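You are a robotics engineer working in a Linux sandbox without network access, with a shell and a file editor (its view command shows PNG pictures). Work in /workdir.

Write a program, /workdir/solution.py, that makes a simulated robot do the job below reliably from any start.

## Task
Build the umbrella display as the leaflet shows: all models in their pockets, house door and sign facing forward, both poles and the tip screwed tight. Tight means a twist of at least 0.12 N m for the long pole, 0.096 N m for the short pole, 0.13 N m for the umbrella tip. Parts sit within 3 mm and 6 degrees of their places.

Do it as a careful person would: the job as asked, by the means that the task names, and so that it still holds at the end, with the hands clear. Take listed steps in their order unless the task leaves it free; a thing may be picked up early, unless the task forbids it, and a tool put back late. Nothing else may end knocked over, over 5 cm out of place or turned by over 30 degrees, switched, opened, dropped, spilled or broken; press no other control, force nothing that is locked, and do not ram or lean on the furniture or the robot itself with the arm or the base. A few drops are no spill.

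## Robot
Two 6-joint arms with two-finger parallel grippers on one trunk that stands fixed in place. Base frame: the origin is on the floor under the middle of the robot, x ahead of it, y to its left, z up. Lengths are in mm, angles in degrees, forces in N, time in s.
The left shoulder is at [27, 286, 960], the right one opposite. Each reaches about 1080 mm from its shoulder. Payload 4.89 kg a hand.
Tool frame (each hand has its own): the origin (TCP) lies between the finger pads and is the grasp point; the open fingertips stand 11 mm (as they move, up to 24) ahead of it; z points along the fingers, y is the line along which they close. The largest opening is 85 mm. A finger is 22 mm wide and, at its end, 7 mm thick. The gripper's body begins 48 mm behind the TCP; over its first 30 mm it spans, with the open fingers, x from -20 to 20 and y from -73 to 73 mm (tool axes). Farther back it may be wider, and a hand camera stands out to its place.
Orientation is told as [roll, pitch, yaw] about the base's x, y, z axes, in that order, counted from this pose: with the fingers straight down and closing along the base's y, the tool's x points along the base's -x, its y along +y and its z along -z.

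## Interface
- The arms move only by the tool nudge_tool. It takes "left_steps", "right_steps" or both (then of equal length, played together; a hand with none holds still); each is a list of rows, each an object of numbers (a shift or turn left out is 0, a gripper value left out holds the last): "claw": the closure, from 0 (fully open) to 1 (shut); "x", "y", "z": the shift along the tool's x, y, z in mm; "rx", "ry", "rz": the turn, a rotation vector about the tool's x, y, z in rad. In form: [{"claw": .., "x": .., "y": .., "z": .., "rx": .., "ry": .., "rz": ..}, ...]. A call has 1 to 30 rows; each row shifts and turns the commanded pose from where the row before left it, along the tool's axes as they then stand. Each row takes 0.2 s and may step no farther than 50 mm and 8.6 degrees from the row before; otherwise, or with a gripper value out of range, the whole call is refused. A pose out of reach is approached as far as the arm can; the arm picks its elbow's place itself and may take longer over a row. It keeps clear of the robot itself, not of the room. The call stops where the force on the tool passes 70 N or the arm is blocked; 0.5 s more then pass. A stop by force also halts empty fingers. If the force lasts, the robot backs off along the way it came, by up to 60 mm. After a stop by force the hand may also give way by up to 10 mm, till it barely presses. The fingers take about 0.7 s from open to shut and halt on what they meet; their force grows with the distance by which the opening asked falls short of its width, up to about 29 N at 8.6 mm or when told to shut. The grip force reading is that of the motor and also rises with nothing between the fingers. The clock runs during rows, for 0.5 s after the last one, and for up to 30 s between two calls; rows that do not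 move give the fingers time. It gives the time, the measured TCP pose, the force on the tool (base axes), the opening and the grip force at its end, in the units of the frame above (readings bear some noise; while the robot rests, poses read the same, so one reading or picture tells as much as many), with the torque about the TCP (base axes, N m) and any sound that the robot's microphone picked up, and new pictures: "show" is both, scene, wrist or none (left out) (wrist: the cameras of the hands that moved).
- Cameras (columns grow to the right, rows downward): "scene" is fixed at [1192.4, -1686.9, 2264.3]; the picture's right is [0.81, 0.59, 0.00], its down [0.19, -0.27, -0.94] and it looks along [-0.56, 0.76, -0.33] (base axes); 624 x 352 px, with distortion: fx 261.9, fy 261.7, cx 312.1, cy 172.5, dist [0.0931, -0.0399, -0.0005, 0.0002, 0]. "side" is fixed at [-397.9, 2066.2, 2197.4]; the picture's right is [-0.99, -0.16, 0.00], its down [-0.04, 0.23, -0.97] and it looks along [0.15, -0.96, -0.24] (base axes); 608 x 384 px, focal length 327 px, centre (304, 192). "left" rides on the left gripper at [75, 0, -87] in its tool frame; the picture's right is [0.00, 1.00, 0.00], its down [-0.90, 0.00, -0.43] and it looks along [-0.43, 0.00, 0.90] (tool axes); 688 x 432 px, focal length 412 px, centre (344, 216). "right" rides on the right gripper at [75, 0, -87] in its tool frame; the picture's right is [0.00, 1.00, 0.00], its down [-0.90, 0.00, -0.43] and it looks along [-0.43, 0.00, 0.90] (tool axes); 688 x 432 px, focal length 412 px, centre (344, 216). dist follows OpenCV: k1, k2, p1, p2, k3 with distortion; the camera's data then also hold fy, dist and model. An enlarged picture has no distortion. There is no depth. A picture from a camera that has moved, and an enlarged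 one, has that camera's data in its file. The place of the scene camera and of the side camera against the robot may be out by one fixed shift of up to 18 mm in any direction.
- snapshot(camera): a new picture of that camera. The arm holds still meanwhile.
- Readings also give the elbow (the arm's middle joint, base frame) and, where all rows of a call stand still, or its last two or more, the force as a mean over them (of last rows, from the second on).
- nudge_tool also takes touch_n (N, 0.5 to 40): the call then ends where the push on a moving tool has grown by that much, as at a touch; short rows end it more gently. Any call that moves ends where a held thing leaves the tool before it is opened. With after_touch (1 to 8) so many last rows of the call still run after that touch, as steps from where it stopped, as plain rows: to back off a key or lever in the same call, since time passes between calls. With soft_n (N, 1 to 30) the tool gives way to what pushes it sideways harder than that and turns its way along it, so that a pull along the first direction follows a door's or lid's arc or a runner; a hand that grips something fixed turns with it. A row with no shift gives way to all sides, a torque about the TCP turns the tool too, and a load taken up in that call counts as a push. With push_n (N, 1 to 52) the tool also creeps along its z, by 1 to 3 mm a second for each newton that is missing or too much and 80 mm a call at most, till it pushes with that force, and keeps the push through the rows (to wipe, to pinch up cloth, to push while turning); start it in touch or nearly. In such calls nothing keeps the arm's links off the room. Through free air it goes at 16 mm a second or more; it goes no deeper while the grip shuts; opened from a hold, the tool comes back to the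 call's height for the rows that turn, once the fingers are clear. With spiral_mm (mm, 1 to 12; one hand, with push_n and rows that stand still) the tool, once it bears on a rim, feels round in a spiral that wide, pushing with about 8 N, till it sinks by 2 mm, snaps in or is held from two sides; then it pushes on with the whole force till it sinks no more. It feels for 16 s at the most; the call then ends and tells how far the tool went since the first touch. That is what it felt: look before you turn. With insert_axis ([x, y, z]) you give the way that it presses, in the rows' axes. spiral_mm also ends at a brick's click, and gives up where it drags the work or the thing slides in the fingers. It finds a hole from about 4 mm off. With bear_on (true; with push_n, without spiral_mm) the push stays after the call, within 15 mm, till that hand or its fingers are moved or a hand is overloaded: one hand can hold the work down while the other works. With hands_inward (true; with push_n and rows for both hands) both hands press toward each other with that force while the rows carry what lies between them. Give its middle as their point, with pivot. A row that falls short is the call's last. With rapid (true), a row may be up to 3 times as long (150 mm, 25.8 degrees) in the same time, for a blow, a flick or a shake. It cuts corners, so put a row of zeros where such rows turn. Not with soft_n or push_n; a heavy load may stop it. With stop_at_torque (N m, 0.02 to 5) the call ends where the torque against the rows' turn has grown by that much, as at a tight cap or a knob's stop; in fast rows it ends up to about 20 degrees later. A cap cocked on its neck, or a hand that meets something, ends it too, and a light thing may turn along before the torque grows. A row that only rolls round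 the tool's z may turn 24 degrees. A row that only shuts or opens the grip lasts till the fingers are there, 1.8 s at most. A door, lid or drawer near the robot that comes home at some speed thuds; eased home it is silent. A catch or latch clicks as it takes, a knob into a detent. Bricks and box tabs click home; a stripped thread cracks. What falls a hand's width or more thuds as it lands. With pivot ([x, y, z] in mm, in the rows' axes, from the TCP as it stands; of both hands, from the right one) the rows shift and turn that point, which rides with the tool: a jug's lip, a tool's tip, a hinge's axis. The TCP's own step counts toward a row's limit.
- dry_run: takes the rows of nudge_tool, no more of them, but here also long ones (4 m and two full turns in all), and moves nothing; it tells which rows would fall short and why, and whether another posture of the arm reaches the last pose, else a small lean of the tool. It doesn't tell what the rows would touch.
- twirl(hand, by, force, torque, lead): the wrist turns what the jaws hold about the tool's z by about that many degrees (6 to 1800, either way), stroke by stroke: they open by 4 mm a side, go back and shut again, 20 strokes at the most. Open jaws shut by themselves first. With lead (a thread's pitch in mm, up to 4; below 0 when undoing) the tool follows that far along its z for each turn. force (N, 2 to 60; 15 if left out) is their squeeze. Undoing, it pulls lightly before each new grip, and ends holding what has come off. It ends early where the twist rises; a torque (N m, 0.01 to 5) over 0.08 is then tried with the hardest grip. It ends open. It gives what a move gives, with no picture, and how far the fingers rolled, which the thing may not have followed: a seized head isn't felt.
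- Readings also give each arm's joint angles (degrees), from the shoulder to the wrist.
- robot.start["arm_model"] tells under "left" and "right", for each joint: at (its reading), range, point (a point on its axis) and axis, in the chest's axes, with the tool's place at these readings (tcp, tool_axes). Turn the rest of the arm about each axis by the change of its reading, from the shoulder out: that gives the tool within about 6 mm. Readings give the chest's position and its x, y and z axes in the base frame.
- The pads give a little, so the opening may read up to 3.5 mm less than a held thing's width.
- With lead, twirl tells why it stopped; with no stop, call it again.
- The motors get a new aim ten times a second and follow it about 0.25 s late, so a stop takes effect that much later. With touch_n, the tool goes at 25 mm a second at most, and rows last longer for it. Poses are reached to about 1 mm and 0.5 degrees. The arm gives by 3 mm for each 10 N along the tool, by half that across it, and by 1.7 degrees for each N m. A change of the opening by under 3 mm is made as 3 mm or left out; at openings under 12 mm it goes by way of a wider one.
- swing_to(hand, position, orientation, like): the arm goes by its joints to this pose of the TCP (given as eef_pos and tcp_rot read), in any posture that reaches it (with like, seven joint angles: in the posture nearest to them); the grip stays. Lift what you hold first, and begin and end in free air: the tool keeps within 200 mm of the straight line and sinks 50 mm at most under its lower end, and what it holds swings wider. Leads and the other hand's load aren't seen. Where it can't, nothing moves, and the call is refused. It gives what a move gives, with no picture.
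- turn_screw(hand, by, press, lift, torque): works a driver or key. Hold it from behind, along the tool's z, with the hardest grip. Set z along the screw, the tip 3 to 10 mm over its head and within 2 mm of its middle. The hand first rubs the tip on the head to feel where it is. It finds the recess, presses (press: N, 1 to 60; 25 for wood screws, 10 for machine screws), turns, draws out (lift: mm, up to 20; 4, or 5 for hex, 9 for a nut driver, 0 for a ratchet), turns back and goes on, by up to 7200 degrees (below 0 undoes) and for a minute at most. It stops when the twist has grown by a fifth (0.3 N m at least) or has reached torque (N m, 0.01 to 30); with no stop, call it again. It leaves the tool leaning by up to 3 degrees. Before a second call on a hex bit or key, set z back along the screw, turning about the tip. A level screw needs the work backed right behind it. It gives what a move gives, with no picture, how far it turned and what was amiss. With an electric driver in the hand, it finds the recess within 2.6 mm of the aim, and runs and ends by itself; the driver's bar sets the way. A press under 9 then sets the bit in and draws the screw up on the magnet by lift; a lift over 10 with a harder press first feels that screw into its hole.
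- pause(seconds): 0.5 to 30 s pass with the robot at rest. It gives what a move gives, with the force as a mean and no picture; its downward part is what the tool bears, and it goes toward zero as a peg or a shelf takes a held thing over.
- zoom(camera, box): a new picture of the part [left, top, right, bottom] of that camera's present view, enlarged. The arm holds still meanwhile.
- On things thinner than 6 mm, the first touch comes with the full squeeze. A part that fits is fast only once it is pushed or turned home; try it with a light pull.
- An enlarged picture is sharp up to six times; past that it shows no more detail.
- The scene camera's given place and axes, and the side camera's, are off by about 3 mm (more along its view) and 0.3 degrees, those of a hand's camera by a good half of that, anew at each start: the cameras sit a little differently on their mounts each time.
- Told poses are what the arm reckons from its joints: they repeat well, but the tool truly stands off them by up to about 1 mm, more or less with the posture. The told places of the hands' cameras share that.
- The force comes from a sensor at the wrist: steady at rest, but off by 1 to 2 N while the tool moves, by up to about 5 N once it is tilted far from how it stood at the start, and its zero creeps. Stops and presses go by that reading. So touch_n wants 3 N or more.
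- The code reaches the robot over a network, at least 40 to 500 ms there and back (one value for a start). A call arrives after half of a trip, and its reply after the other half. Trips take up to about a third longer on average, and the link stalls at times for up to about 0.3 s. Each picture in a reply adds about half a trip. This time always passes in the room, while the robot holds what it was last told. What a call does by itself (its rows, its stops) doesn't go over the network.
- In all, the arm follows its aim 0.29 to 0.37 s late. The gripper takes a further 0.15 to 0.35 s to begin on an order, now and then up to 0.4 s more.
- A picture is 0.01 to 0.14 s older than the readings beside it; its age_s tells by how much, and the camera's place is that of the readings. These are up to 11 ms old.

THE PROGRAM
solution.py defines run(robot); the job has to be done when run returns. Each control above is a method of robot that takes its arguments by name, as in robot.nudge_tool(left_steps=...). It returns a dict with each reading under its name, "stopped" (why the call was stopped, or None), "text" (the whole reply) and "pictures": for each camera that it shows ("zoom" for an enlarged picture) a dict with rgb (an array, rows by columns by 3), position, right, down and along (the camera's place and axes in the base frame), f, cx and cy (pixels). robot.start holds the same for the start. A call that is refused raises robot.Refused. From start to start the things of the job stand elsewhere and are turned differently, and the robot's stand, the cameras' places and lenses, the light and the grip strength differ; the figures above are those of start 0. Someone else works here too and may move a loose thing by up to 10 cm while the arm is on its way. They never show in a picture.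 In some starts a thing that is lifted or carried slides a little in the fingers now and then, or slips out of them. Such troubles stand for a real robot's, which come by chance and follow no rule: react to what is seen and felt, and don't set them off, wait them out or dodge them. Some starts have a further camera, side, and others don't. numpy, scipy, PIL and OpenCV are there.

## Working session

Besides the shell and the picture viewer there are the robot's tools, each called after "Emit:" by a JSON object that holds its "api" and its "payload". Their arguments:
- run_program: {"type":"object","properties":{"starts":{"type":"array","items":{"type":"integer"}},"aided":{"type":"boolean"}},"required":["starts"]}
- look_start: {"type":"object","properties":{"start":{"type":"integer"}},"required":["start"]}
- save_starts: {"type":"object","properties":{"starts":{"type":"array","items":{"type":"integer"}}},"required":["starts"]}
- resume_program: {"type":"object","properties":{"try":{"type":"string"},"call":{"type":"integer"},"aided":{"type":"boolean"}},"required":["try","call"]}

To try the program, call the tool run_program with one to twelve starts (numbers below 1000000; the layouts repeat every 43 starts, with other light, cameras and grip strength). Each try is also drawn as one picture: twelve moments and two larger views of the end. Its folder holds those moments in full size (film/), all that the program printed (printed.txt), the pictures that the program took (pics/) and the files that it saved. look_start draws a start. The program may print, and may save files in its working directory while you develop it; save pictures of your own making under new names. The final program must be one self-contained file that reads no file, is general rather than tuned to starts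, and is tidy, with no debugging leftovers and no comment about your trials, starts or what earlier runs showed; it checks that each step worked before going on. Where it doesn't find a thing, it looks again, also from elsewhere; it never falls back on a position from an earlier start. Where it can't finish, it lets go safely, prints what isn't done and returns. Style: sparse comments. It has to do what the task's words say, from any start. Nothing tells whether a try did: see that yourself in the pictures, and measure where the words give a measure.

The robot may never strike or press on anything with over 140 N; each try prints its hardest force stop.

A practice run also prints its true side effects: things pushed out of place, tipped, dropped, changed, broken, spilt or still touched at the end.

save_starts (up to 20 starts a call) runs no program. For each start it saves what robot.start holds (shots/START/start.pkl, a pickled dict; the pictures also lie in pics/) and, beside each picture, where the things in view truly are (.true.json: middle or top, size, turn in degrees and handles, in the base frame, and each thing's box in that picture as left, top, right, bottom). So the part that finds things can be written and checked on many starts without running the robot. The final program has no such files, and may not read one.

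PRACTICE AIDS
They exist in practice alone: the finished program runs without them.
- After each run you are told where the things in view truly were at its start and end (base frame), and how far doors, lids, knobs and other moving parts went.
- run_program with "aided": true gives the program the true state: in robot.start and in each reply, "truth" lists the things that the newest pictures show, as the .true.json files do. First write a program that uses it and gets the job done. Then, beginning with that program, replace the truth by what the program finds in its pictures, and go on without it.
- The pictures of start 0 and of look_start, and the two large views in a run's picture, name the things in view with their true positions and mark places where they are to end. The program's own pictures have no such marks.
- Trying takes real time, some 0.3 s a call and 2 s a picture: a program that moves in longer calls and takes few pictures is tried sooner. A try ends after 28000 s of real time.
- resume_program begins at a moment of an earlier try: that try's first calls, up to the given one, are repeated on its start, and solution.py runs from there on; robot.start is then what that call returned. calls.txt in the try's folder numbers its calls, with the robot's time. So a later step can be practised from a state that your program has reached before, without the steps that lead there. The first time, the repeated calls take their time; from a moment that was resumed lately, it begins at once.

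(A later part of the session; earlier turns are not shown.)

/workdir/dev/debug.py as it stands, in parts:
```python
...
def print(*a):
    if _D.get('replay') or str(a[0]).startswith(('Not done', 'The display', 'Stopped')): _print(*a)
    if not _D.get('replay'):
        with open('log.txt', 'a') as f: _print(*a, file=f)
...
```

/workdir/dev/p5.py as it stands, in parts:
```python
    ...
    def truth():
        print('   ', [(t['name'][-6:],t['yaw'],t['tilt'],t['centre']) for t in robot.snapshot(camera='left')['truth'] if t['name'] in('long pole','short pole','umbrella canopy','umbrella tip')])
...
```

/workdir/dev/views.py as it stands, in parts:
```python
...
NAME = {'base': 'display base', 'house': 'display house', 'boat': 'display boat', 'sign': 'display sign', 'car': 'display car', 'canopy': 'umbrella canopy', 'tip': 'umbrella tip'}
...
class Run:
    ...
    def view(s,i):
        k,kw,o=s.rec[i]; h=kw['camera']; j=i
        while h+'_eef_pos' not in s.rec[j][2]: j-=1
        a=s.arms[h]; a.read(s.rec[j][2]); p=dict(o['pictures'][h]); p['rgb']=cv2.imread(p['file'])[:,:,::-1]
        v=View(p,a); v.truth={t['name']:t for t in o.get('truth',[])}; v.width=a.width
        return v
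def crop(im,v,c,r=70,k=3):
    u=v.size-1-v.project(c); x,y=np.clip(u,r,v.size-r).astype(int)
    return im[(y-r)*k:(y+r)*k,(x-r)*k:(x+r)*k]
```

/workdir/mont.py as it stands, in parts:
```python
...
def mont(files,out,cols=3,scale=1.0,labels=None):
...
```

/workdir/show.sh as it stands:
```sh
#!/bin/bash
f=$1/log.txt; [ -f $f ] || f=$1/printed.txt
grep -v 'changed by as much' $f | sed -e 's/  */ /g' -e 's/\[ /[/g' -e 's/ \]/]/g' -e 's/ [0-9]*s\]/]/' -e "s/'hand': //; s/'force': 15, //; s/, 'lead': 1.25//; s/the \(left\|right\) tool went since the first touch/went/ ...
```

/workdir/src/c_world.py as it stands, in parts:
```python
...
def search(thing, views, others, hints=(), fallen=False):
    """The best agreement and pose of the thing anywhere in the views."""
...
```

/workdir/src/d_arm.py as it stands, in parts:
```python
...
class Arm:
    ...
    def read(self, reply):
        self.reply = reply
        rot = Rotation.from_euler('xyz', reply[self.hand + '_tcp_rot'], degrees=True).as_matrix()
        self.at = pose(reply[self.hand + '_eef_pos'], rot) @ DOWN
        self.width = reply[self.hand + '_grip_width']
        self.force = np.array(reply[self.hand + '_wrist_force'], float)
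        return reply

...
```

```bash
cd /workdir && ./show.sh runs/025_start51 | sed -n '/== foot ring/,/INSTALLED foot/p' | cut -c1-130; cat > dev/t_low.py <<'EOF'
import re,sys,glob,collections,numpy as np
S=collections.defaultdict(list)
for r in sys.argv[1:]:
    cur=None
    for l in open(r+'/log.txt'):
        m=re.search(r'== (.*)',l)
        if m: cur=m.group(1)
        m=re.search(r'\[ *(\d+)\] +find2 ([\d.]+)',l)
        if m: S[cur].append((float(m.group(2)),r[5:]+':'+m.group(1)))
for n,v in S.items(): v.sort(); print(n,len(v),'median',v[len(v)//2][0],v[:5])
EOF
python dev/t_low.py runs/02[235]_start*; cat > dev/t_show.py <<'EOF'
exec(open('dev/views.py').read())
ims=[]; name=sys.argv[1]
for a in sys.argv[2:]:
    run,c=a.split(':'); R=Run('runs/'+run); v=R.view(int(c)); p=np.array(v.truth[NAME.get(name,name)]['centre'])
    ims.append(crop(cv2.resize(np.ascontiguousarray(v.rgb[::-1,::-1,::-1]),None,fx=2,fy=2),v,p,75,2))
mont(ims,'pics/m.png',4,1,sys.argv[2:])
EOF
python dev/t_show.py 'foot ring' 025_start51:174 025_start51:176 025_start51:178 025_start50:196
```

```text
[172] == foot ring
[174] find1 0.94 l [587. 10.4 739.6] off [223.9 -21.1 0.1 0.] err [0. 0.4 -0.4] yaw 0 tilt 0/0
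[176] find2 0.48 l [586.6 10.3 740.3] off [224.3 -20.4 0.4 0.] err [-0.4 0.3 0.3] yaw 0 tilt 0/0
[176] find1 0.12 l [586.6 10.3 740.3] off [224.3 -20.4 0.4 0.] err [-0.4 0.3 0.3] yaw 0 tilt 0/0
[178] find2 0.92 l [586.5 10.4 740.4] off [224.4 -20.3 0.4 0.] err [-0.4 0.4 0.4] yaw 0 tilt 0/0
[178] plan foot ring left cost 1.0 grip None 30 open 45 lean 0/0 goal [789.95 105.04 760.64]
[190] took foot ring width 29.6
[192] hold stayed 0.96 same 0.2 q 0.67 est-true [-0.1 0.5 -0.4] tilt 0/0 off [0.2 0.1 39.8]
[195] hold stayed 0.96 same 0.2 q 0.65 est-true [0.1 0.6 -0.3] tilt 0/0 off [0.5 -0. 25.5]
 short -0.5 [-0.2 -0.1 1.4]
[205] find1 0.87 l [789.5 104.9 760.3] off [0.5 -0.4 0.1 0.] err [0.5 -0.1 0.3] yaw 0 tilt 0/0
[207] find2 0.84 l [789.5 105.1 760.4] off [0.7 -0.5 0.7 0.] err [0.5 0. 0.4] yaw 0 tilt 1/0
[207] INSTALLED foot ring cpu 91
[343] == foot ring
[343] INSTALLED foot ring cpu 118
house 91 median 0.74 [(0.54, '022_start14:58'), (0.57, '023_start26:57'), (0.57, '025_start45:65'), (0.58, '022_start12:61'), (0.59, '022_start11:65')]
boat 74 median 0.68 [(0.54, '023_start19:90'), (0.54, '023_start20:89'), (0.55, '025_start44:96'), (0.55, '025_start45:95'), (0.56, '022_start13:98')]
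sign 74 median 0.88 [(0.8, '022_start5:109'), (0.8, '023_start24:96'), (0.81, '022_start12:127'), (0.82, '022_start8:121'), (0.82, '023_start28:101')]
car 77 median 0.64 [(0.49, '022_start11:168'), (0.5, '023_start20:160'), (0.5, '023_start23:172'), (0.51, '022_start13:171'), (0.52, '023_start20:221')]
foot ring 80 median 0.82 [(0.48, '025_start51:176'), (0.59, '022_start9:191'), (0.6, '023_start20:259'), (0.63, '023_start22:210'), (0.63, '025_start30:192')]
long pole 121 median 0.82 [(0.57, '023_start23:207'), (0.65, '022_start8:204'), (0.66, '022_start13:205'), (0.66, '023_start26:210'), (0.67, '022_start15:230')]
short pole 111 median 0.94 [(0.42, '022_start17:266'), (0.86, '023_start27:315'), (0.86, '025_start46:312'), (0.88, '022_start11:256'), (0.88, '025_start29:246')]
canopy 76 median 0.93 [(0.8, '025_start43:302'), (0.81, '022_start13:355'), (0.85, '022_start8:316'), (0.85, '025_start44:328'), (0.86, '023_start19:311')]
tip 126 median 0.68 [(0.54, '023_start20:490'), (0.57, '023_start20:474'), (0.58, '023_start9:416'), (0.58, '025_start30:422'), (0.6, '022_start12:545')]
```

View /workdir/pics/m.png

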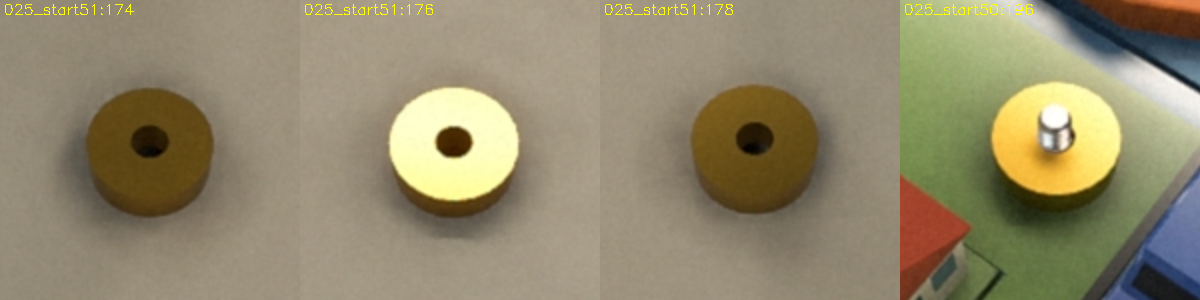

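```bash
cd /workdir && ls && cat build.sh && wc -l src/*.py && cat src/f_job.py
```

```text
__pycache__
brief.sh
build.sh
dev
mont.py
pics
runs
shots
show.sh
solution.py
src
src_022
start0
tab.py
#!/bin/bash
# build.sh [dev files...]
cd /workdir
cat src/a_head.py src/b_shapes.py src/b_things.py src/c_vision.py src/c_world.py src/d_arm.py src/e_plan.py src/f_job.py "$@" > solution.py
python -m py_compile solution.py
   92 src/a_head.py
  122 src/b_shapes.py
  113 src/b_things.py
  196 src/c_vision.py
  207 src/c_world.py
  123 src/d_arm.py
  150 src/e_plan.py
  679 src/f_job.py
 1682 total


# ---------------------------------------------------------------- the job

LENS = np.array([75.0, 0, -87])
TIGHT = 0.16  # N m, above what any of the threads needs
CANOPY_LEAD = 2.5  # degrees by which tightening the tip is allowed to drag the canopy round
ATTEMPTS = 16
PECKS = [(0, 0), (1.6, 0), (-1.6, 0), (0, 1.4), (0, -1.4), (3.2, 0), (-3.2, 0), (4.8, 0), (-4.8, 0)]


class Job:
    def __init__(self, robot):
        self.robot = robot
        self.arms = self.left, self.right = Arm(robot, 'left'), Arm(robot, 'right')
        self.base, self.board, self.parts = make_kit()
        self.base.fixed = True
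        self.leaflet, self.neighbour = make_surroundings()
        self.kit = [self.base, self.board, *self.parts]
        self.things = [*self.kit, self.leaflet, self.neighbour]
        self.clutter = np.zeros(MAP_SIZE, bool)
        self.table_top = self.current = self.seen_from_above = None
        self.rooms, self.misses = {}, 0

    def scene(self, *without):
        loads = [(arm.load.model, arm.at @ arm.hold) for arm in self.arms if arm.load and arm.load not in without]
        return [(t.model, t.pose) for t in self.things if t.pose is not None and t not in without] + loads

    def room(self, *without):
        placed = [t for t in self.things if t.pose is not None and t not in without]
        key = tuple((t.name, t.pose.round(2).tobytes()) for t in placed)
        if key not in self.rooms:
            self.rooms = {key: Room([(t.model, t.pose) for t in placed], self.clutter)}
        return self.rooms[key]

    # ---- moving

    def travel(self, arm, goal):
        way = route(arm, self.room(), goal)
        if way is None:
            raise Trouble('no clear way for the %s hand' % arm.hand)
        stopped = arm.follow(way)
        if stopped:
            raise Trouble(stopped)

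    def park(self, arm):
        home = shift(400, 620 * arm.side, 1100) @ turn('z', 25 * arm.side) @ DOWN
        if gap(arm.at, home) > 10:
            self.travel(arm, home)

    def go(self, arm, goal):
        self.park(self.right if arm is self.left else self.left)
        self.travel(arm, goal)

    def rise(self, arm, height=HOVER):
        reachable = [h for h in (height, height * 0.7, height * 0.4) if arm.joints(shift(z=h) @ arm.aim, 4) is not None]
        stopped = arm.line(shift(z=max(reachable, default=20)) @ arm.aim, 10)
        if stopped not in (None, FELL_SHORT):
            raise Trouble(stopped)

    def let_go(self, arm):
        part = arm.load
        part.pose, arm.load = arm.at @ arm.hold, None
        arm.grip(arm.grip_width + 6)
        self.rise(arm)

    # ---- looking

    def snap(self, arm):
        return View(self.robot.snapshot(camera=arm.hand)['pictures'][arm.hand], arm)

    def look(self, arm, part=None):
        """A new view; things other than the part that it shows to have moved are found again."""
        view = self.snap(arm)
        self.track_base(view)
        for thing in [self.board, *self.parts]:
            if thing is part or thing.fixed or thing.pose is None:
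                continue
            others = self.scene(thing)
            score, shown = agreement([view], thing.model, thing.pose, others)
            if shown > 0.6 and score < 0.15:
                score, T = search(thing, [view], others, self.hints(thing))
                if score > GOOD + 0.1:
                    thing.pose = T
        return view

    def hints(self, thing):
        poses = [] if thing.pose is None else [thing.pose]
        if thing is self.current:
            poses += self.seats(thing)[:1]
        if thing.pegged and self.board.pose is not None:
            poses += [self.board.pose @ shift(x, 0, 10) for x in (-PEG_STEP, 0, PEG_STEP)]
        return poses

    def move_base(self, T):
        move = T @ inv(self.base.pose)
        for thing in self.things:
            if thing.fixed:
                thing.pose = twist(untwist(move @ thing.pose))

    def level_base(self, T):
        self.move_base(shift(*T[:2, 3], TABLE) @ turn('z', heading(T)))

    def fit_base(self, views, reaches=(4, 2, 1, 0.6), arm=None):
        """Fits the base and the stack on its stud to the views; returns how well each view bears that out."""
        stack = [t for t in self.things if t.fixed and (t is self.base or t.stacked)]
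        self.level_base(self.base.pose)
        spread = (5, 5, 0.3, 0.1, 0.1, 3) if arm else (4, 4, 0.7, 0.2, 0.2, 3)
        move = align(views, [(t.model, t.pose) for t in stack], self.scene(*stack), self.base.pose, spread, reaches, arm)
        self.move_base(move @ self.base.pose)
        marks = [t for t in stack if t.model.radius > 80]
        seen = [[agreement([view], t.model, t.pose, self.scene(t)) for t in marks] for view in views]
        return [max((score for score, shown in row if shown > 0.2), default=None) for row in seen]

    def track_base(self, view):
        """Follows the base, which stands loose, as far as the view shows it."""
        before = self.base.pose
        score, = self.fit_base([view])
        if score is not None and score < 0.3:
            found, T = search(self.base, [view], self.scene(*[t for t in self.things if t.fixed]))
            if found > 0.3:
                self.level_base(T)
                score, = self.fit_base([view])
        if score is None or score < 0.3:
            self.move_base(before)
        if score is not None and score < 0.15:
            raise BaseLost('the base is not where it was')

    def sweep(self, round_):
        """Views of the whole work top; later rounds look from other sides."""
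        views = []
        stations = (320, 480, 640, 800) if round_ == 0 else (780, 620, 460)
        for x, (arm, y) in product(stations, ((self.left, 280), (self.right, -110))):
            yaw = (0, 100, -100)[round_ % 3]
            self.travel(arm, shift(x, y + 60 * arm.side * (round_ > 0), 1080) @ turn('z', yaw) @ DOWN)
            views.append(self.snap(arm))
        return views

    def calibrate(self, arm):
        """Finds how the camera truly sits on the hand, from views all round the base."""
        for _ in range(3):
            options = list(vantages(arm, self.room(), self.base.pose[:3, 3] + (0, 0, BASE_TOP), 180, (0, 15, 30, 45)))
            chosen = [T for _, T in options[:1]]
            while 0 < len(chosen) < 6:
                chosen.append(max(options, key=lambda o: min(angle(o[1], T) + 2 * abs(o[0] - lean_of(T)) for T in chosen) - o[0])[1])
            views = []
            for T in sorted(chosen, key=lambda T: arm.joints(T)[5]):
                self.go(arm, T)
                views.append(self.snap(arm))
            before = arm.lens_fix
            scores = [s or 0 for s in self.fit_base(views, (8, 4, 2, 1, 0.6, 0.6), arm)]
            if len(scores) > 2 and min(scores) > 0.12 and np.median(scores) > 0.35:
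                arm.calibrated = True
                return views
            arm.lens_fix = before
            self.find_base()
        raise Trouble('the camera could not be calibrated')

    def find_base(self):
        others = self.scene(*[t for t in self.things if t.fixed])
        views = []
        for round_ in range(3):
            views += self.sweep(round_)
            for arm in self.arms:
                if arm.table_colour is None:
                    arm.table_colour = np.median([v.rgb[:300:4, ::4] for v in views if v.arm is arm], axis=(0, 1, 2))
            score, T = search(self.base, views, others)
            if score > 0.25:
                if self.base.pose is None:
                    self.base.pose = T
                self.level_base(T)
                return views
        raise Trouble('the base was not found')

    def survey(self):
        views = self.find_base()
        own = [(self.base.model, self.base.pose)]
        for arm in self.arms:
            align([v for v in views if v.arm is arm], own, [], self.base.pose, (1, 1, 0.1, 0.1, 0.1, 0.3), (8, 4, 2, 1), arm)
        self.leaflet.pose = find_leaflet(views, self.base.pose, self.scene())
        self.neighbour.pose = self.base.pose
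        for thing in sorted([self.board, *self.parts], key=lambda t: -t.model.radius):
            self.find(thing, views, 0.3)
        self.clutter, self.rooms = find_clutter(views, self.scene()), {}
        corners = np.vstack([apply(t.pose, t.model.corners) for t in self.kit if t.pose is not None])
        self.table_top = cv2.convexHull((corners[:, 1::-1] - MAP_ORIGIN[::-1]).astype(np.int32))
        self.calibrate(self.left)

    def find(self, thing, views, least):
        """Searches the views for the thing; its pose is taken over if it scores more than least."""
        others = self.scene(thing)

        def best(fallen):
            score, T = search(thing, views, others, self.hints(thing), fallen)
            if T is None:
                return score, T
            free, U = refine(thing, T, views, others, LEANING)
            return (free, U) if free > score + (angle(T, U) / 100 - 0.02 if len(views) == 2 else 0.1) else (score, T)

        results = [best(False)]
        if len(thing.rests) > 1 and (results[0][0] < 0.65 or thing.model.radius < 20):
            results.append(best(True))
        score, T = max(results, key=lambda r: r[0])
        if score > least:
            thing.pose = T
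        return score

    def view_of(self, part, stand_off, earlier):
        """Takes a view of the part from the best side that the earlier views have not used."""
        centre = apply(part.pose, part.model.centre)
        targets = apply(part.pose, part.skin[::max(len(part.skin) // 50, 1)])
        others, options = self.scene(part), []
        for arm in self.arms:
            for lean, T in vantages(arm, self.room(), centre, stand_off):
                eye = apply(T, LENS)
                distances = norm(targets - eye)
                hidden = (cast(eye, (targets - eye) / distances[:, None], others)[0] < distances - 1).mean()
                cost = lean / 15 + 6 * hidden + angle(T, arm.at) / 200 + gap(T, arm.at) / 600 + 1.5 * (arm is self.right)
                cost += sum(max(0, 3 - norm(eye - v.lens[:3, 3]) / 50) for v in earlier)
                if part.two_faced:
                    cost -= 6 * min(abs((centre - eye) @ part.pose[:3, Y]) / norm(centre - eye), 0.55)
                options.append((cost, arm, T))
        if not options:
            if stand_off > 350:
                raise Trouble('no camera gets a view of the %s' % part.name)
            return self.view_of(part, stand_off + 50, earlier)
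        _, arm, T = min(options, key=lambda o: o[0])
        self.go(arm, T)
        if arm.width < 80:
            arm.grip(85)
        return self.look(arm, part)

    def inspect(self, part):
        """Looks till two near views agree on the part's pose, wherever it has got to."""
        near = 75 + part.model.radius * 0.8
        for round_ in range(4):
            views, seen, misses = [], [], 0
            while part.pose is not None and len(views) < 8 and misses < 4:
                stand_off, before = 260 if misses == 2 else near, part.pose
                views.append(self.view_of(part, stand_off, views[-3:]))
                if len(seen) and self.find(part, [seen[-1], views[-1]], GOOD) > GOOD and self.sure(part, seen[-1], views[-1]):
                    return [seen[-1], views[-1]]
                if self.find(part, views[-1:], 0.35) <= 0.35:
                    misses += 1
                elif gap(before, part.pose) > 60 or stand_off > near:
                    seen, misses = [], 0
                else:
                    seen.append(views[-1])
            part.pose = None
            if round_ < 3:
                self.find(part, self.sweep(round_), 0.3)
        raise Trouble('the %s was not found' % part.name)

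    def sure(self, part, *views):
        others = self.scene(part)
        if min(agreement([view], part.model, part.pose, others)[0] for view in views) < 0.33:
            return False
        return not part.two_faced or facing(part, part.pose, views, others) > 35

    def fit_hold(self, arm, view, move, spread, reaches):
        """Agreement and hold that fit the view, from the present hold moved about the pads; z is up."""
        part, across = arm.load, view.tool[:3, Y]
        ahead = np.cross(across, UP) / norm(np.cross(across, UP))
        frame = pose(apply(view.tool, (0, 0, fingertip(arm.width) - 8)), np.column_stack([ahead, across, np.cross(ahead, across)]))
        others, start = self.scene(part), frame @ move @ inv(frame) @ view.tool @ arm.hold
        T = align([view], [(part.model, start)], others, frame, spread, reaches) @ start
        if not part.period:
            T = T @ turn('z', -heading(inv(start) @ T))
        return agreement([view], part.model, T, others)[0], inv(view.tool) @ T

    def check_hold(self, arm):
        """Measures the load anew: sideways always, as the fingers have play, else if it has slid.
        Returns the new view, or None if the load is not to be made out in it."""
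        part, view = arm.load, self.look(arm)
        if abs(arm.width - arm.grip_width) > 3:
            raise Trouble('the %s has slipped from its grip' % part.name)

        def best(moves, spread, reaches):
            trials = [self.fit_hold(arm, view, move, spread, reaches) for move in moves]
            return max(trials, key=lambda t: t[0] - gap(t[1], arm.hold) / 100 - angle(t[1], arm.hold) / 100)

        still = stayed(arm.hold_view, view, part.model, arm.hold) > 0.6
        before = agreement([view], part.model, view.tool @ arm.hold, self.scene(part))[0]
        score, hold = best([shift(y=y) for y in (0, 1.3, -1.3)], (0.03, 1, 0.03, 0.4, 0.03, 0.03), (2, 1.2, 0.6, 0.6))
        if score > before - 0.03:
            arm.hold, before = hold, score
        if not still:
            moves = [shift(z=z) @ turn('y', a) for z, a in product((0, -4, -8, 4), (0, -7, 7))]
            score, hold = best(moves, (0.12, 0.4, 3, 0.5, 2, 5), (4, 2, 1, 0.6, 0.6))
            if score > max(before + 0.1 + angle(hold, arm.hold) / 100, 0.4):
                arm.hold, arm.hold_view = hold, view
            elif before < 0.08:
                return None
        return view

    def stud_shift(self, view, sight):
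        """How far the topmost stud stands beside its reckoned place. A level view can't tell how far off it is."""
        move = np.eye(4)
        for pole in [part for part in self.parts if part.fixed and part.torque][-1:]:
< truncated lines 330-379 >
...topovers(part, part.rests[1:], 1)
        while not plan and goals:
            plan = plan_move(self.arms, room, part, part.pose, goals)
            if plan is None:
                break
            if not any(plan_move(self.arms, room, part, plan.goal, onward) for onward in (self.seats(part), upright)):
                goals, plan = [G for G in goals if G is not plan.goal], None
        return plan

    def choose(self, part):
        """The next move for the part, if there is one, and whether it leads straight to its place."""
        plan = plan_move(self.arms, self.room(part), part, part.pose, self.seats(part))
        if plan and plan.cost < (6 if part.rocks else 12):
            return plan, True
        detour = self.plan_stopover(part)
        if plan and not (detour and detour.cost + 3 <= plan.cost):
            return plan, True
        return detour, False

    def transfer(self, part):
        plan, direct = self.choose(part)
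        if plan is None or self.misses >= 3:
            self.misses = 0
            self.drag(part)
        elif direct and not plan.arm.calibrated:
            self.calibrate(plan.arm)
        else:
            self.misses += 1
            self.take(part, plan)
            self.misses = 0
            if direct:
                self.insert(plan.arm, part)
            else:
                self.set_down(plan.arm, [plan.goal])

    def drag(self, part):
        """Draws a part that the fingers can't get round away from its neighbours."""
        arm, T, move = plan_drag(self.arms, self.room(part), part)
        self.go(arm, shift(z=HOVER) @ T)
        arm.grip(0)
        if not arm.toward(shift(z=6) @ T, 4, touch_n=5) and self.lower(arm, 12):
            arm.line(move @ arm.aim, 2, push_n=5)
            arm.resync()
        self.rise(arm)

    def follow_up(self, part, pick, views):
        """The pick pose put right by new views of the part."""
        score, T = refine(part, part.pose, views, self.scene(part), (3, 3, 0.4, 0.5, 0.5, 4))
        if score < 0.3 or gap(T, part.pose) > 6:
            raise Trouble('the %s has moved' % part.name)
        move = T @ inv(part.pose)
        centre = apply(part.pose, part.model.centre)
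        part.pose = T
        return pose(apply(move, centre)) @ turn('z', heading(move)) @ pose(-centre) @ pick

    def take(self, part, plan):
        arm, pick, part.pose = plan.arm, plan.pick, plan.lying
        ideal = inv(pick) @ part.pose
        top = apply(part.pose, part.model.corners)[:, 2].max()
        height = max(top + 8 - (pick @ shift(z=fingertip(plan.grip.width)))[2, 3], 30)
        self.go(arm, shift(z=min(height, HOVER)) @ pick)
        arm.grip(plan.opening)
        pick = self.follow_up(part, pick, [self.look(arm, part)])
        arm.toward(shift(z=arm.at[2, 3] - pick[2, 3]) @ pick, 5)
        if arm.toward(pick, 4, touch_n=6):
            if arm.at[2, 3] - pick[2, 3] > 2:
                raise Trouble('the fingers met something on the way to the %s' % part.name)
            pick = shift(z=arm.at[2, 3] + 1 - pick[2, 3]) @ pick
        view = self.look(arm, part)
        better = self.follow_up(part, pick, [view])
        arm.settle(shift(*(better - pick)[:2, 3]) @ pick)
        arm.grip(0)
        if not -4.5 < arm.width - plan.grip.width < 3:
            arm.grip(plan.opening)
            raise Trouble('the fingers did not shut on the %s as they should' % part.name)
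        slip = untwist(inv(arm.at) @ levelled(part, part.pose) @ inv(ideal)) * (1, 0, 1, 0, 1, 0)
        arm.load, arm.hold, arm.grip_width, part.pose = part, twist(slip) @ ideal, arm.width, None
        arm.lay, arm.hold_view = pose(rot=plan.lying[:3, :3]), self.snap(arm)
        arm.hold = self.fit_hold(arm, arm.hold_view, np.eye(4), (1, 0.8, 0.12, 0.2, 0.3, 1), (2.5, 1.5, 0.8, 0.6))[1]
        self.rise(arm, 30)

    def lower(self, arm, depth, force=4, step=1.2):
        """Lowers the hand by that much or to a touch; returns whether it touched."""
        return arm.line(shift(z=-depth) @ arm.aim, step, touch_n=force)

    def ease(self, arm, free):
        """Gives way to what pushes on the hand, but for a light bearing."""
        for _ in range(4):
            push = arm.force - free
            push[2] = max(push[2] - 2, 0)
            if norm(push) < 2:
                return
            arm.line(pose(push * (0.17, 0.17, 0.22)) @ arm.aim, 1)

    def is_caught(self, arm, free):
        """Whether the load is held from both sides, as by a stud in its bore."""
        middle, pushes = arm.aim, []
        for side in (1, -1):
            arm.line(middle @ shift(y=2 * side), 1, rest=3)
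            pushes.append((free - arm.force) @ middle[:3, Y] * side)
        arm.line(middle, 1)
        print('   wiggle', np.round(pushes, 1))
        return min(pushes) > 1 and sum(pushes) > 3.5

    def bring(self, arm, goals, height):
        """Brings the load over the best of the goals and measures it there; returns that goal's index."""
        part = arm.load
        for _ in range(3):
            roll = arm.joints(arm.aim, 4)
            options = goals()
            goal = placing(arm, self.room(), part, arm.hold, arm.grip_width, options, 0 if roll is None else roll[5])[1]
            if goal is None:
                raise Trouble('the %s can not be set down as it is held' % part.name)
            index = next(i for i, G in enumerate(options) if G is goal)
            over = shift(z=height) @ goal @ inv(arm.hold)
            self.go(arm, self.beside(arm, over) if part.name == 'canopy' and height > 40 else over)
            self.check_hold(arm)
            now = shift(z=height) @ goals()[index] @ inv(arm.hold)
            if gap(now, over) < 5 and angle(now, over) < 3:
                if gap(arm.at, now) > 20:
                    self.travel(arm, now)
                return index
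        raise Trouble('the %s keeps moving' % part.name)

    def beside(self, arm, T):
        """A pose near T from which the camera sees the base past a wide load."""
        options = [T @ shift(y=side) for side in (150, -150)]
        options = [U for U in options if arm.joints(U) is not None and route(arm, self.room(), U)
                   and self.room().above(apply(U @ arm.hold, arm.load.skin), 25, 10)]
        return min(options, key=lambda U: gap(U, arm.at), default=T)

    def set_down(self, arm, goals):
        goal = goals[self.bring(arm, lambda: goals, 25)]
        free = arm.force
        if not arm.toward(shift(z=5) @ goal @ inv(arm.hold), 4, touch_n=5):
            self.lower(arm, 12)
        self.ease(arm, free)
        self.let_go(arm)

    def insert(self, arm, part):
        """Sets the load into its place, feeling along the line of sight, where one camera is least sure."""
        index = self.bring(arm, lambda: self.seats(part), part.entry + 22)

        def over(height):
            return shift(z=height) @ self.seats(part)[index] @ inv(arm.hold)

        arm.toward(over(part.entry + 20), 5)
        sight = (apply(over(0), arm.hold[:3, 3]) - apply(over(0), LENS)) * (1, 1, 0)
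        sight /= norm(sight)
        for along, across in PECKS:
            aside = pose(sight * along + np.cross(UP, sight) * across)
            if arm.toward(aside @ over(part.entry + 7), 3, touch_n=5):
                raise Trouble('the %s met something above its place' % part.name)
            view = self.check_hold(arm)
            if view is None:
                raise Trouble('the %s is not seen in the hand' % part.name)
            if part.torque:
                aside = aside @ self.stud_shift(view, sight)
            arm.settle(aside @ over(part.entry + 3), arm.hold[:3, 3])
            free = arm.force
            if self.sink(arm, part, lambda: arm.at[2, 3] - over(0)[2, 3], free):
                self.ease(arm, free)
                if part.stacked and part.period:
                    self.true_up(arm, self.seats(part)[index])
                self.let_go(arm)
                return
            arm.line(shift(z=over(part.entry + 6)[2, 3] - arm.at[2, 3]) @ arm.aim, 3)
        raise Trouble('the %s does not go in' % part.name)

    def sink(self, arm, part, short, free):
        """Lowers the load from just above its place; returns whether it went in."""
        if part.torque:
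            self.lower(arm, short() + 5, 3, 0.5)
            self.ease(arm, free)
            print('   short %.1f' % short(), arm.force - free)
            return self.is_caught(arm, free)
        self.lower(arm, short() + 6)
        print('   short %.1f' % short(), arm.force - free)
        if short() > 2:
            self.lower(arm, short() + 4, 9)
            self.ease(arm, free)
            print('   short %.1f' % short(), arm.force - free)
        if 2 < short() < part.entry - 4:
            arm.press(8, 2)
            self.ease(arm, free)
            print('   short %.1f' % short(), arm.force - free)
        return short() < 2 or part.entry - short() > 7

    def true_up(self, arm, goal):
        """Turns the load about its stud to face as the goal does."""
        self.check_hold(arm)
        T = arm.at @ arm.hold
        error = heading(inv(T) @ goal)
        if abs(error) > 1.2:
            arm.toward(T @ turn('z', error) @ inv(arm.hold))

    def screw(self, part):
        """Takes hold of a part that stands on its thread, from straight above, and tightens it."""
        grip, room = part.grips[0], self.room(part)
        above = max(self.offset(part, part.pose)[1], 0)
        reach = shift(z=above - THREAD_RUN + grip.point[2] - grip.depths[0] + fingertip(grip.width)) @ DOWN
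        for arm in self.arms:
            goal = placing(arm, room, part, inv(reach), grip.width + 6, self.seats(part))[1]
            if goal is not None:
                break
        else:
            raise Trouble('no hand reaches over the %s' % part.name)
        spot = inv(self.base.pose) @ goal @ reach
        self.go(arm, shift(z=HOVER) @ goal @ reach)
        arm.grip(grip.width + 14)
        self.look(arm, part)
        arm.toward(shift(z=HOVER - 2) @ self.base.pose @ spot, 5)
        if arm.toward(self.base.pose @ spot, 4, touch_n=5):
            raise Trouble('the fingers met something beside the %s' % part.name)
        arm.settle(self.base.pose @ spot)
        arm.grip(0)
        if abs(arm.width - grip.width) > 4:
            arm.grip(grip.width + 14)
            raise Trouble('the fingers did not find the %s' % part.name)
        self.turn_home(arm, part)

    def turn_home(self, arm, part):
        for _ in range(2):
            reply = arm.read(self.robot.twirl(hand=arm.hand, by=1020, force=15, torque=part.torque, lead=PITCH))
            arm.aim = arm.at.copy()
            why = reply['stopped'] or ''
            reached = re.search(r'about ([\d.]+) N m', why)
            part.tight = 'torque asked for' in why or bool(reached and float(reached[1]) >= TIGHT)
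            if why:
                break
        part.pose = self.base.pose @ part.seat
        arm.grip(part.grips[0].width + 14)
        self.rise(arm)

    def recover(self):
        """Gets the hands free and clear after a trouble."""
        for arm in self.arms:
            arm.resync()
            if arm.load and arm.width < arm.grip_width - 8:
                part, arm.load = arm.load, None
                part.pose = arm.at @ arm.hold
                if gap(part.pose, self.seats(part)[0]) > 15:
                    part.pose = shift(*part.pose[:2, 3], support(part.pose[:3, 3], self.scene(part)))
            if arm.at[2, 3] < 1000:
                self.rise(arm)
            if arm.load:
                arm.grip_width = arm.width
                self.set_down(arm, self.stopovers(arm.load, arm.load.rests + [arm.load.on_table(arm.lay)], 2))

    def advance(self, part):
        """Looks at the part and takes the next step that it needs."""
        views = self.inspect(part)
        if self.is_home(part) and (part.tight or not part.torque):
            self.fit_base(views)
            part.fixed, self.seen_from_above = True, self.base.pose
            if part.stacked:
                seat = self.base.pose @ part.seat
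                part.pose = seat @ turn('z', heading(inv(seat) @ part.pose))
        elif self.is_on_thread(part):
            self.screw(part)
        else:
            part.tight = False
            self.transfer(part)

    def install(self, part):
        self.current, trouble, patience = part, None, ATTEMPTS
        while patience > 0 and not part.fixed:
            patience -= 1
            try:
                if trouble:
                    self.recover()
                if isinstance(trouble, BaseLost):
                    self.find_base()
                trouble = None
                self.advance(part)
            except (Trouble, self.robot.Refused) as why:
                print('%s: %s' % (part.name, why))
                trouble = why
                patience -= 5 * (part.pose is None and not any(arm.load for arm in self.arms))
        if trouble:
            self.recover()
        return part.fixed

    def review(self, parts):
        """Looks at the display from three sides; a part not seen in its place no longer counts as done."""
        views = []
        for _ in range(3):
            views.append(self.view_of(self.base, 200, views))
        for part in parts:
            if part.fixed:
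                others = self.scene(part)
                score, shown = agreement(views, part.model, part.pose, others)
                better, T = refine(part, part.pose, views, others)
                beside, _, _, spin = self.offset(part, T)
                print('   review', part.name, '%.2f %.2f %.1f' % (score, better, shown), np.round(self.offset(part, T), 1))
                part.fixed = shown < 0.5 or (beside < 3 and spin < 6 if better > GOOD else score > 0.2)

    def build(self):
        """The leaflet's steps in order; the models are checked once more before the canopy covers them."""
        self.survey()
        *open_steps, canopy, tip = self.parts
        for round_ in range(2):
            for part in open_steps:
                if not self.install(part) and part.stacked:
                    return
            if round_ == 0:
                self.review([part for part in open_steps if not part.stacked])
        if self.install(canopy) and self.install(tip):
            self.review(self.parts)

    def empty_hands(self):
        for arm in self.arms:
            if arm.load:
                arm.resync()
                self.lower(arm, 300, step=5)
                self.let_go(arm)

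    def retire(self):
        for arm in self.arms:
            self.park(arm)


def run(robot):
    job = Job(robot)
    for step in (job.build, job.recover, job.empty_hands, job.retire):
        try:
            step()
        except (Trouble, robot.Refused) as why:
            print('Stopped:', why)
    missing = [part.name for part in job.parts if not part.fixed]
    print('Not done: ' + ', '.join(missing) if missing else 'The display is built.')
```

```bash
cd /workdir && sed -n 282,345p src/f_job.py; cat src/a_head.py
```

```text
        still = stayed(arm.hold_view, view, part.model, arm.hold) > 0.6
        before = agreement([view], part.model, view.tool @ arm.hold, self.scene(part))[0]
        score, hold = best([shift(y=y) for y in (0, 1.3, -1.3)], (0.03, 1, 0.03, 0.4, 0.03, 0.03), (2, 1.2, 0.6, 0.6))
        if score > before - 0.03:
            arm.hold, before = hold, score
        if not still:
            moves = [shift(z=z) @ turn('y', a) for z, a in product((0, -4, -8, 4), (0, -7, 7))]
            score, hold = best(moves, (0.12, 0.4, 3, 0.5, 2, 5), (4, 2, 1, 0.6, 0.6))
            if score > max(before + 0.1 + angle(hold, arm.hold) / 100, 0.4):
                arm.hold, arm.hold_view = hold, view
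            elif before < 0.08:
                return None
        return view

    def stud_shift(self, view, sight):
        """How far the topmost stud stands beside its reckoned place. A level view can't tell how far off it is."""
        move = np.eye(4)
        for pole in [part for part in self.parts if part.fixed and part.torque][-1:]:
            spread = (0.5, 0.5, 0.1, 0.01, 0.01, 0.01)
            move = align([view], [(pole.model, pole.pose)], self.scene(pole), pole.pose, spread, (1.2, 0.8, 0.6))
        drift = (self.seen_from_above - self.base.pose)[:3, 3]
        return pose(sight * (drift @ sight)) @ move if view.lens[2, 2] > -0.6 and norm(drift) < 7 else move

    # ---- handling

    def seats(self, part):
        """The poses in which the part may be let go on the base; a thread holds it above its seat."""
        seat = self.base.pose @ part.seat @ shift(z=THREAD_RUN if part.torque else 0)
        return [seat @ turn('z', yaw + CANOPY_LEAD * (part.name == 'canopy')) for yaw in range(0, 360, part.period or 10)]

    def offset(self, part, T):
        """How far T is beside and above the part's seat, how far it leans and how far it is turned."""
        E = inv(self.base.pose @ part.seat) @ T
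        spin = (heading(E) + part.period / 2) % part.period - part.period / 2 if part.period else 0
        return norm(E[:2, 3]), E[2, 3], math.degrees(math.acos(min(E[2, 2], 1))), abs(spin)

    def is_home(self, part):
        beside, above, lean, spin = self.offset(part, part.pose)
        return beside < 2.3 and -3 < above < 2 and lean < 4 and spin < 5.5

    def is_on_thread(self, part):
        beside, above, lean, _ = self.offset(part, part.pose)
        return part.torque and beside < 2.5 and -2 < above < THREAD_RUN + 2.2 and lean < 12

    def stopovers(self, part, rests, count):
        """Poses on free table, handy for both arms."""
        free = np.zeros(MAP_SIZE, np.uint8)
        cv2.fillConvexPoly(free, self.table_top, 1)
        room = cv2.distanceTransform((self.room(part).heights[1] <= TABLE).astype(np.uint8), cv2.DIST_L2, 5)
        reach = norm(part.model.corners - part.model.centre).max()
        x, y = np.mgrid[:MAP_SIZE[0], :MAP_SIZE[1]] + MAP_ORIGIN[:, None, None]
        cost = np.hypot(x - 520, y - 60) / 8 + np.maximum(reach + 55 - room, 0)
        cost[(cv2.distanceTransform(free, cv2.DIST_L2, 5) < 0.6 * reach + 5) | (room < reach + 6)] = np.inf
        goals = []
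        for _ in range(count):
            cell = np.unravel_index(cost.argmin(), cost.shape)
            if np.isfinite(cost[cell]):
                for rest, yaw in product(rests, range(0, 360, 30)):
                    middle = apply(rest, part.model.centre)
                    goals.append(shift(x[cell], y[cell], TABLE) @ turn('z', yaw) @ shift(-middle[0], -middle[1]) @ rest)
                cost[np.hypot(x - x[cell], y - y[cell]) < 70] = np.inf
        return goals

    def plan_stopover(self, part):
"""Builds the umbrella display. The left hand assembles; the right hand fetches what lies out of its reach."""
import math
import re
from collections import namedtuple
from functools import cached_property, lru_cache
from itertools import product, takewhile

import cv2
import numpy as np
from numpy.lib.stride_tricks import sliding_window_view
from scipy.spatial import ConvexHull
from scipy.spatial.transform import Rotation

UP = np.array([0.0, 0.0, 1.0])
TABLE = 740.0


class Trouble(Exception):
    """A step did not work and has to be tried afresh."""


class BaseLost(Trouble):
    pass


# ---------------------------------------------------------------- poses

def pose(p=(0, 0, 0), rot=None):
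    T = np.eye(4)
    T[:3, 3] = p
    if rot is not None:
        T[:3, :3] = rot
    return T


def shift(x=0.0, y=0.0, z=0.0):
    return pose((x, y, z))


def turn(axis, degrees):
    c, s = math.cos(math.radians(degrees)), math.sin(math.radians(degrees))
    i, j = {'x': (1, 2), 'y': (2, 0), 'z': (0, 1)}[axis]
    T = np.eye(4)
    T[i, i], T[i, j], T[j, i], T[j, j] = c, -s, s, c
    return T


def twist(v):
    return pose(v[:3], Rotation.from_rotvec(v[3:]).as_matrix())


def untwist(T):
    return np.r_[T[:3, 3], Rotation.from_matrix(T[:3, :3]).as_rotvec()]


def inv(T):
    return pose(-T[:3, :3].T @ T[:3, 3], T[:3, :3].T)


def apply(T, points):
    return np.asarray(points, float) @ T[:3, :3].T + T[:3, 3]


def norm(v):
    return np.linalg.norm(v, axis=-1)


def angle(A, B):
    return math.degrees(math.acos(np.clip(((A[:3, :3] * B[:3, :3]).sum() - 1) / 2, -1, 1)))


def gap(A, B):
    return float(norm(A[:3, 3] - B[:3, 3]))


def heading(T):
    return math.degrees(math.atan2(T[1, 0], T[0, 0]))


def lean_of(T):
    """Degrees between the z axis of T and the upright line."""
    return math.degrees(math.acos(min(abs(T[2, 2]), 1)))


def between(A, B, step, swing=7.5):
    """Poses on the straight way from A (left out) to B."""
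    v = untwist(inv(A) @ B)
    n = max(1, math.ceil(max(norm(v[:3]) / step, math.degrees(norm(v[3:])) / swing)))
    return [A @ twist(v * i / n) for i in range(1, n + 1)]


DOWN = turn('y', 180)
```

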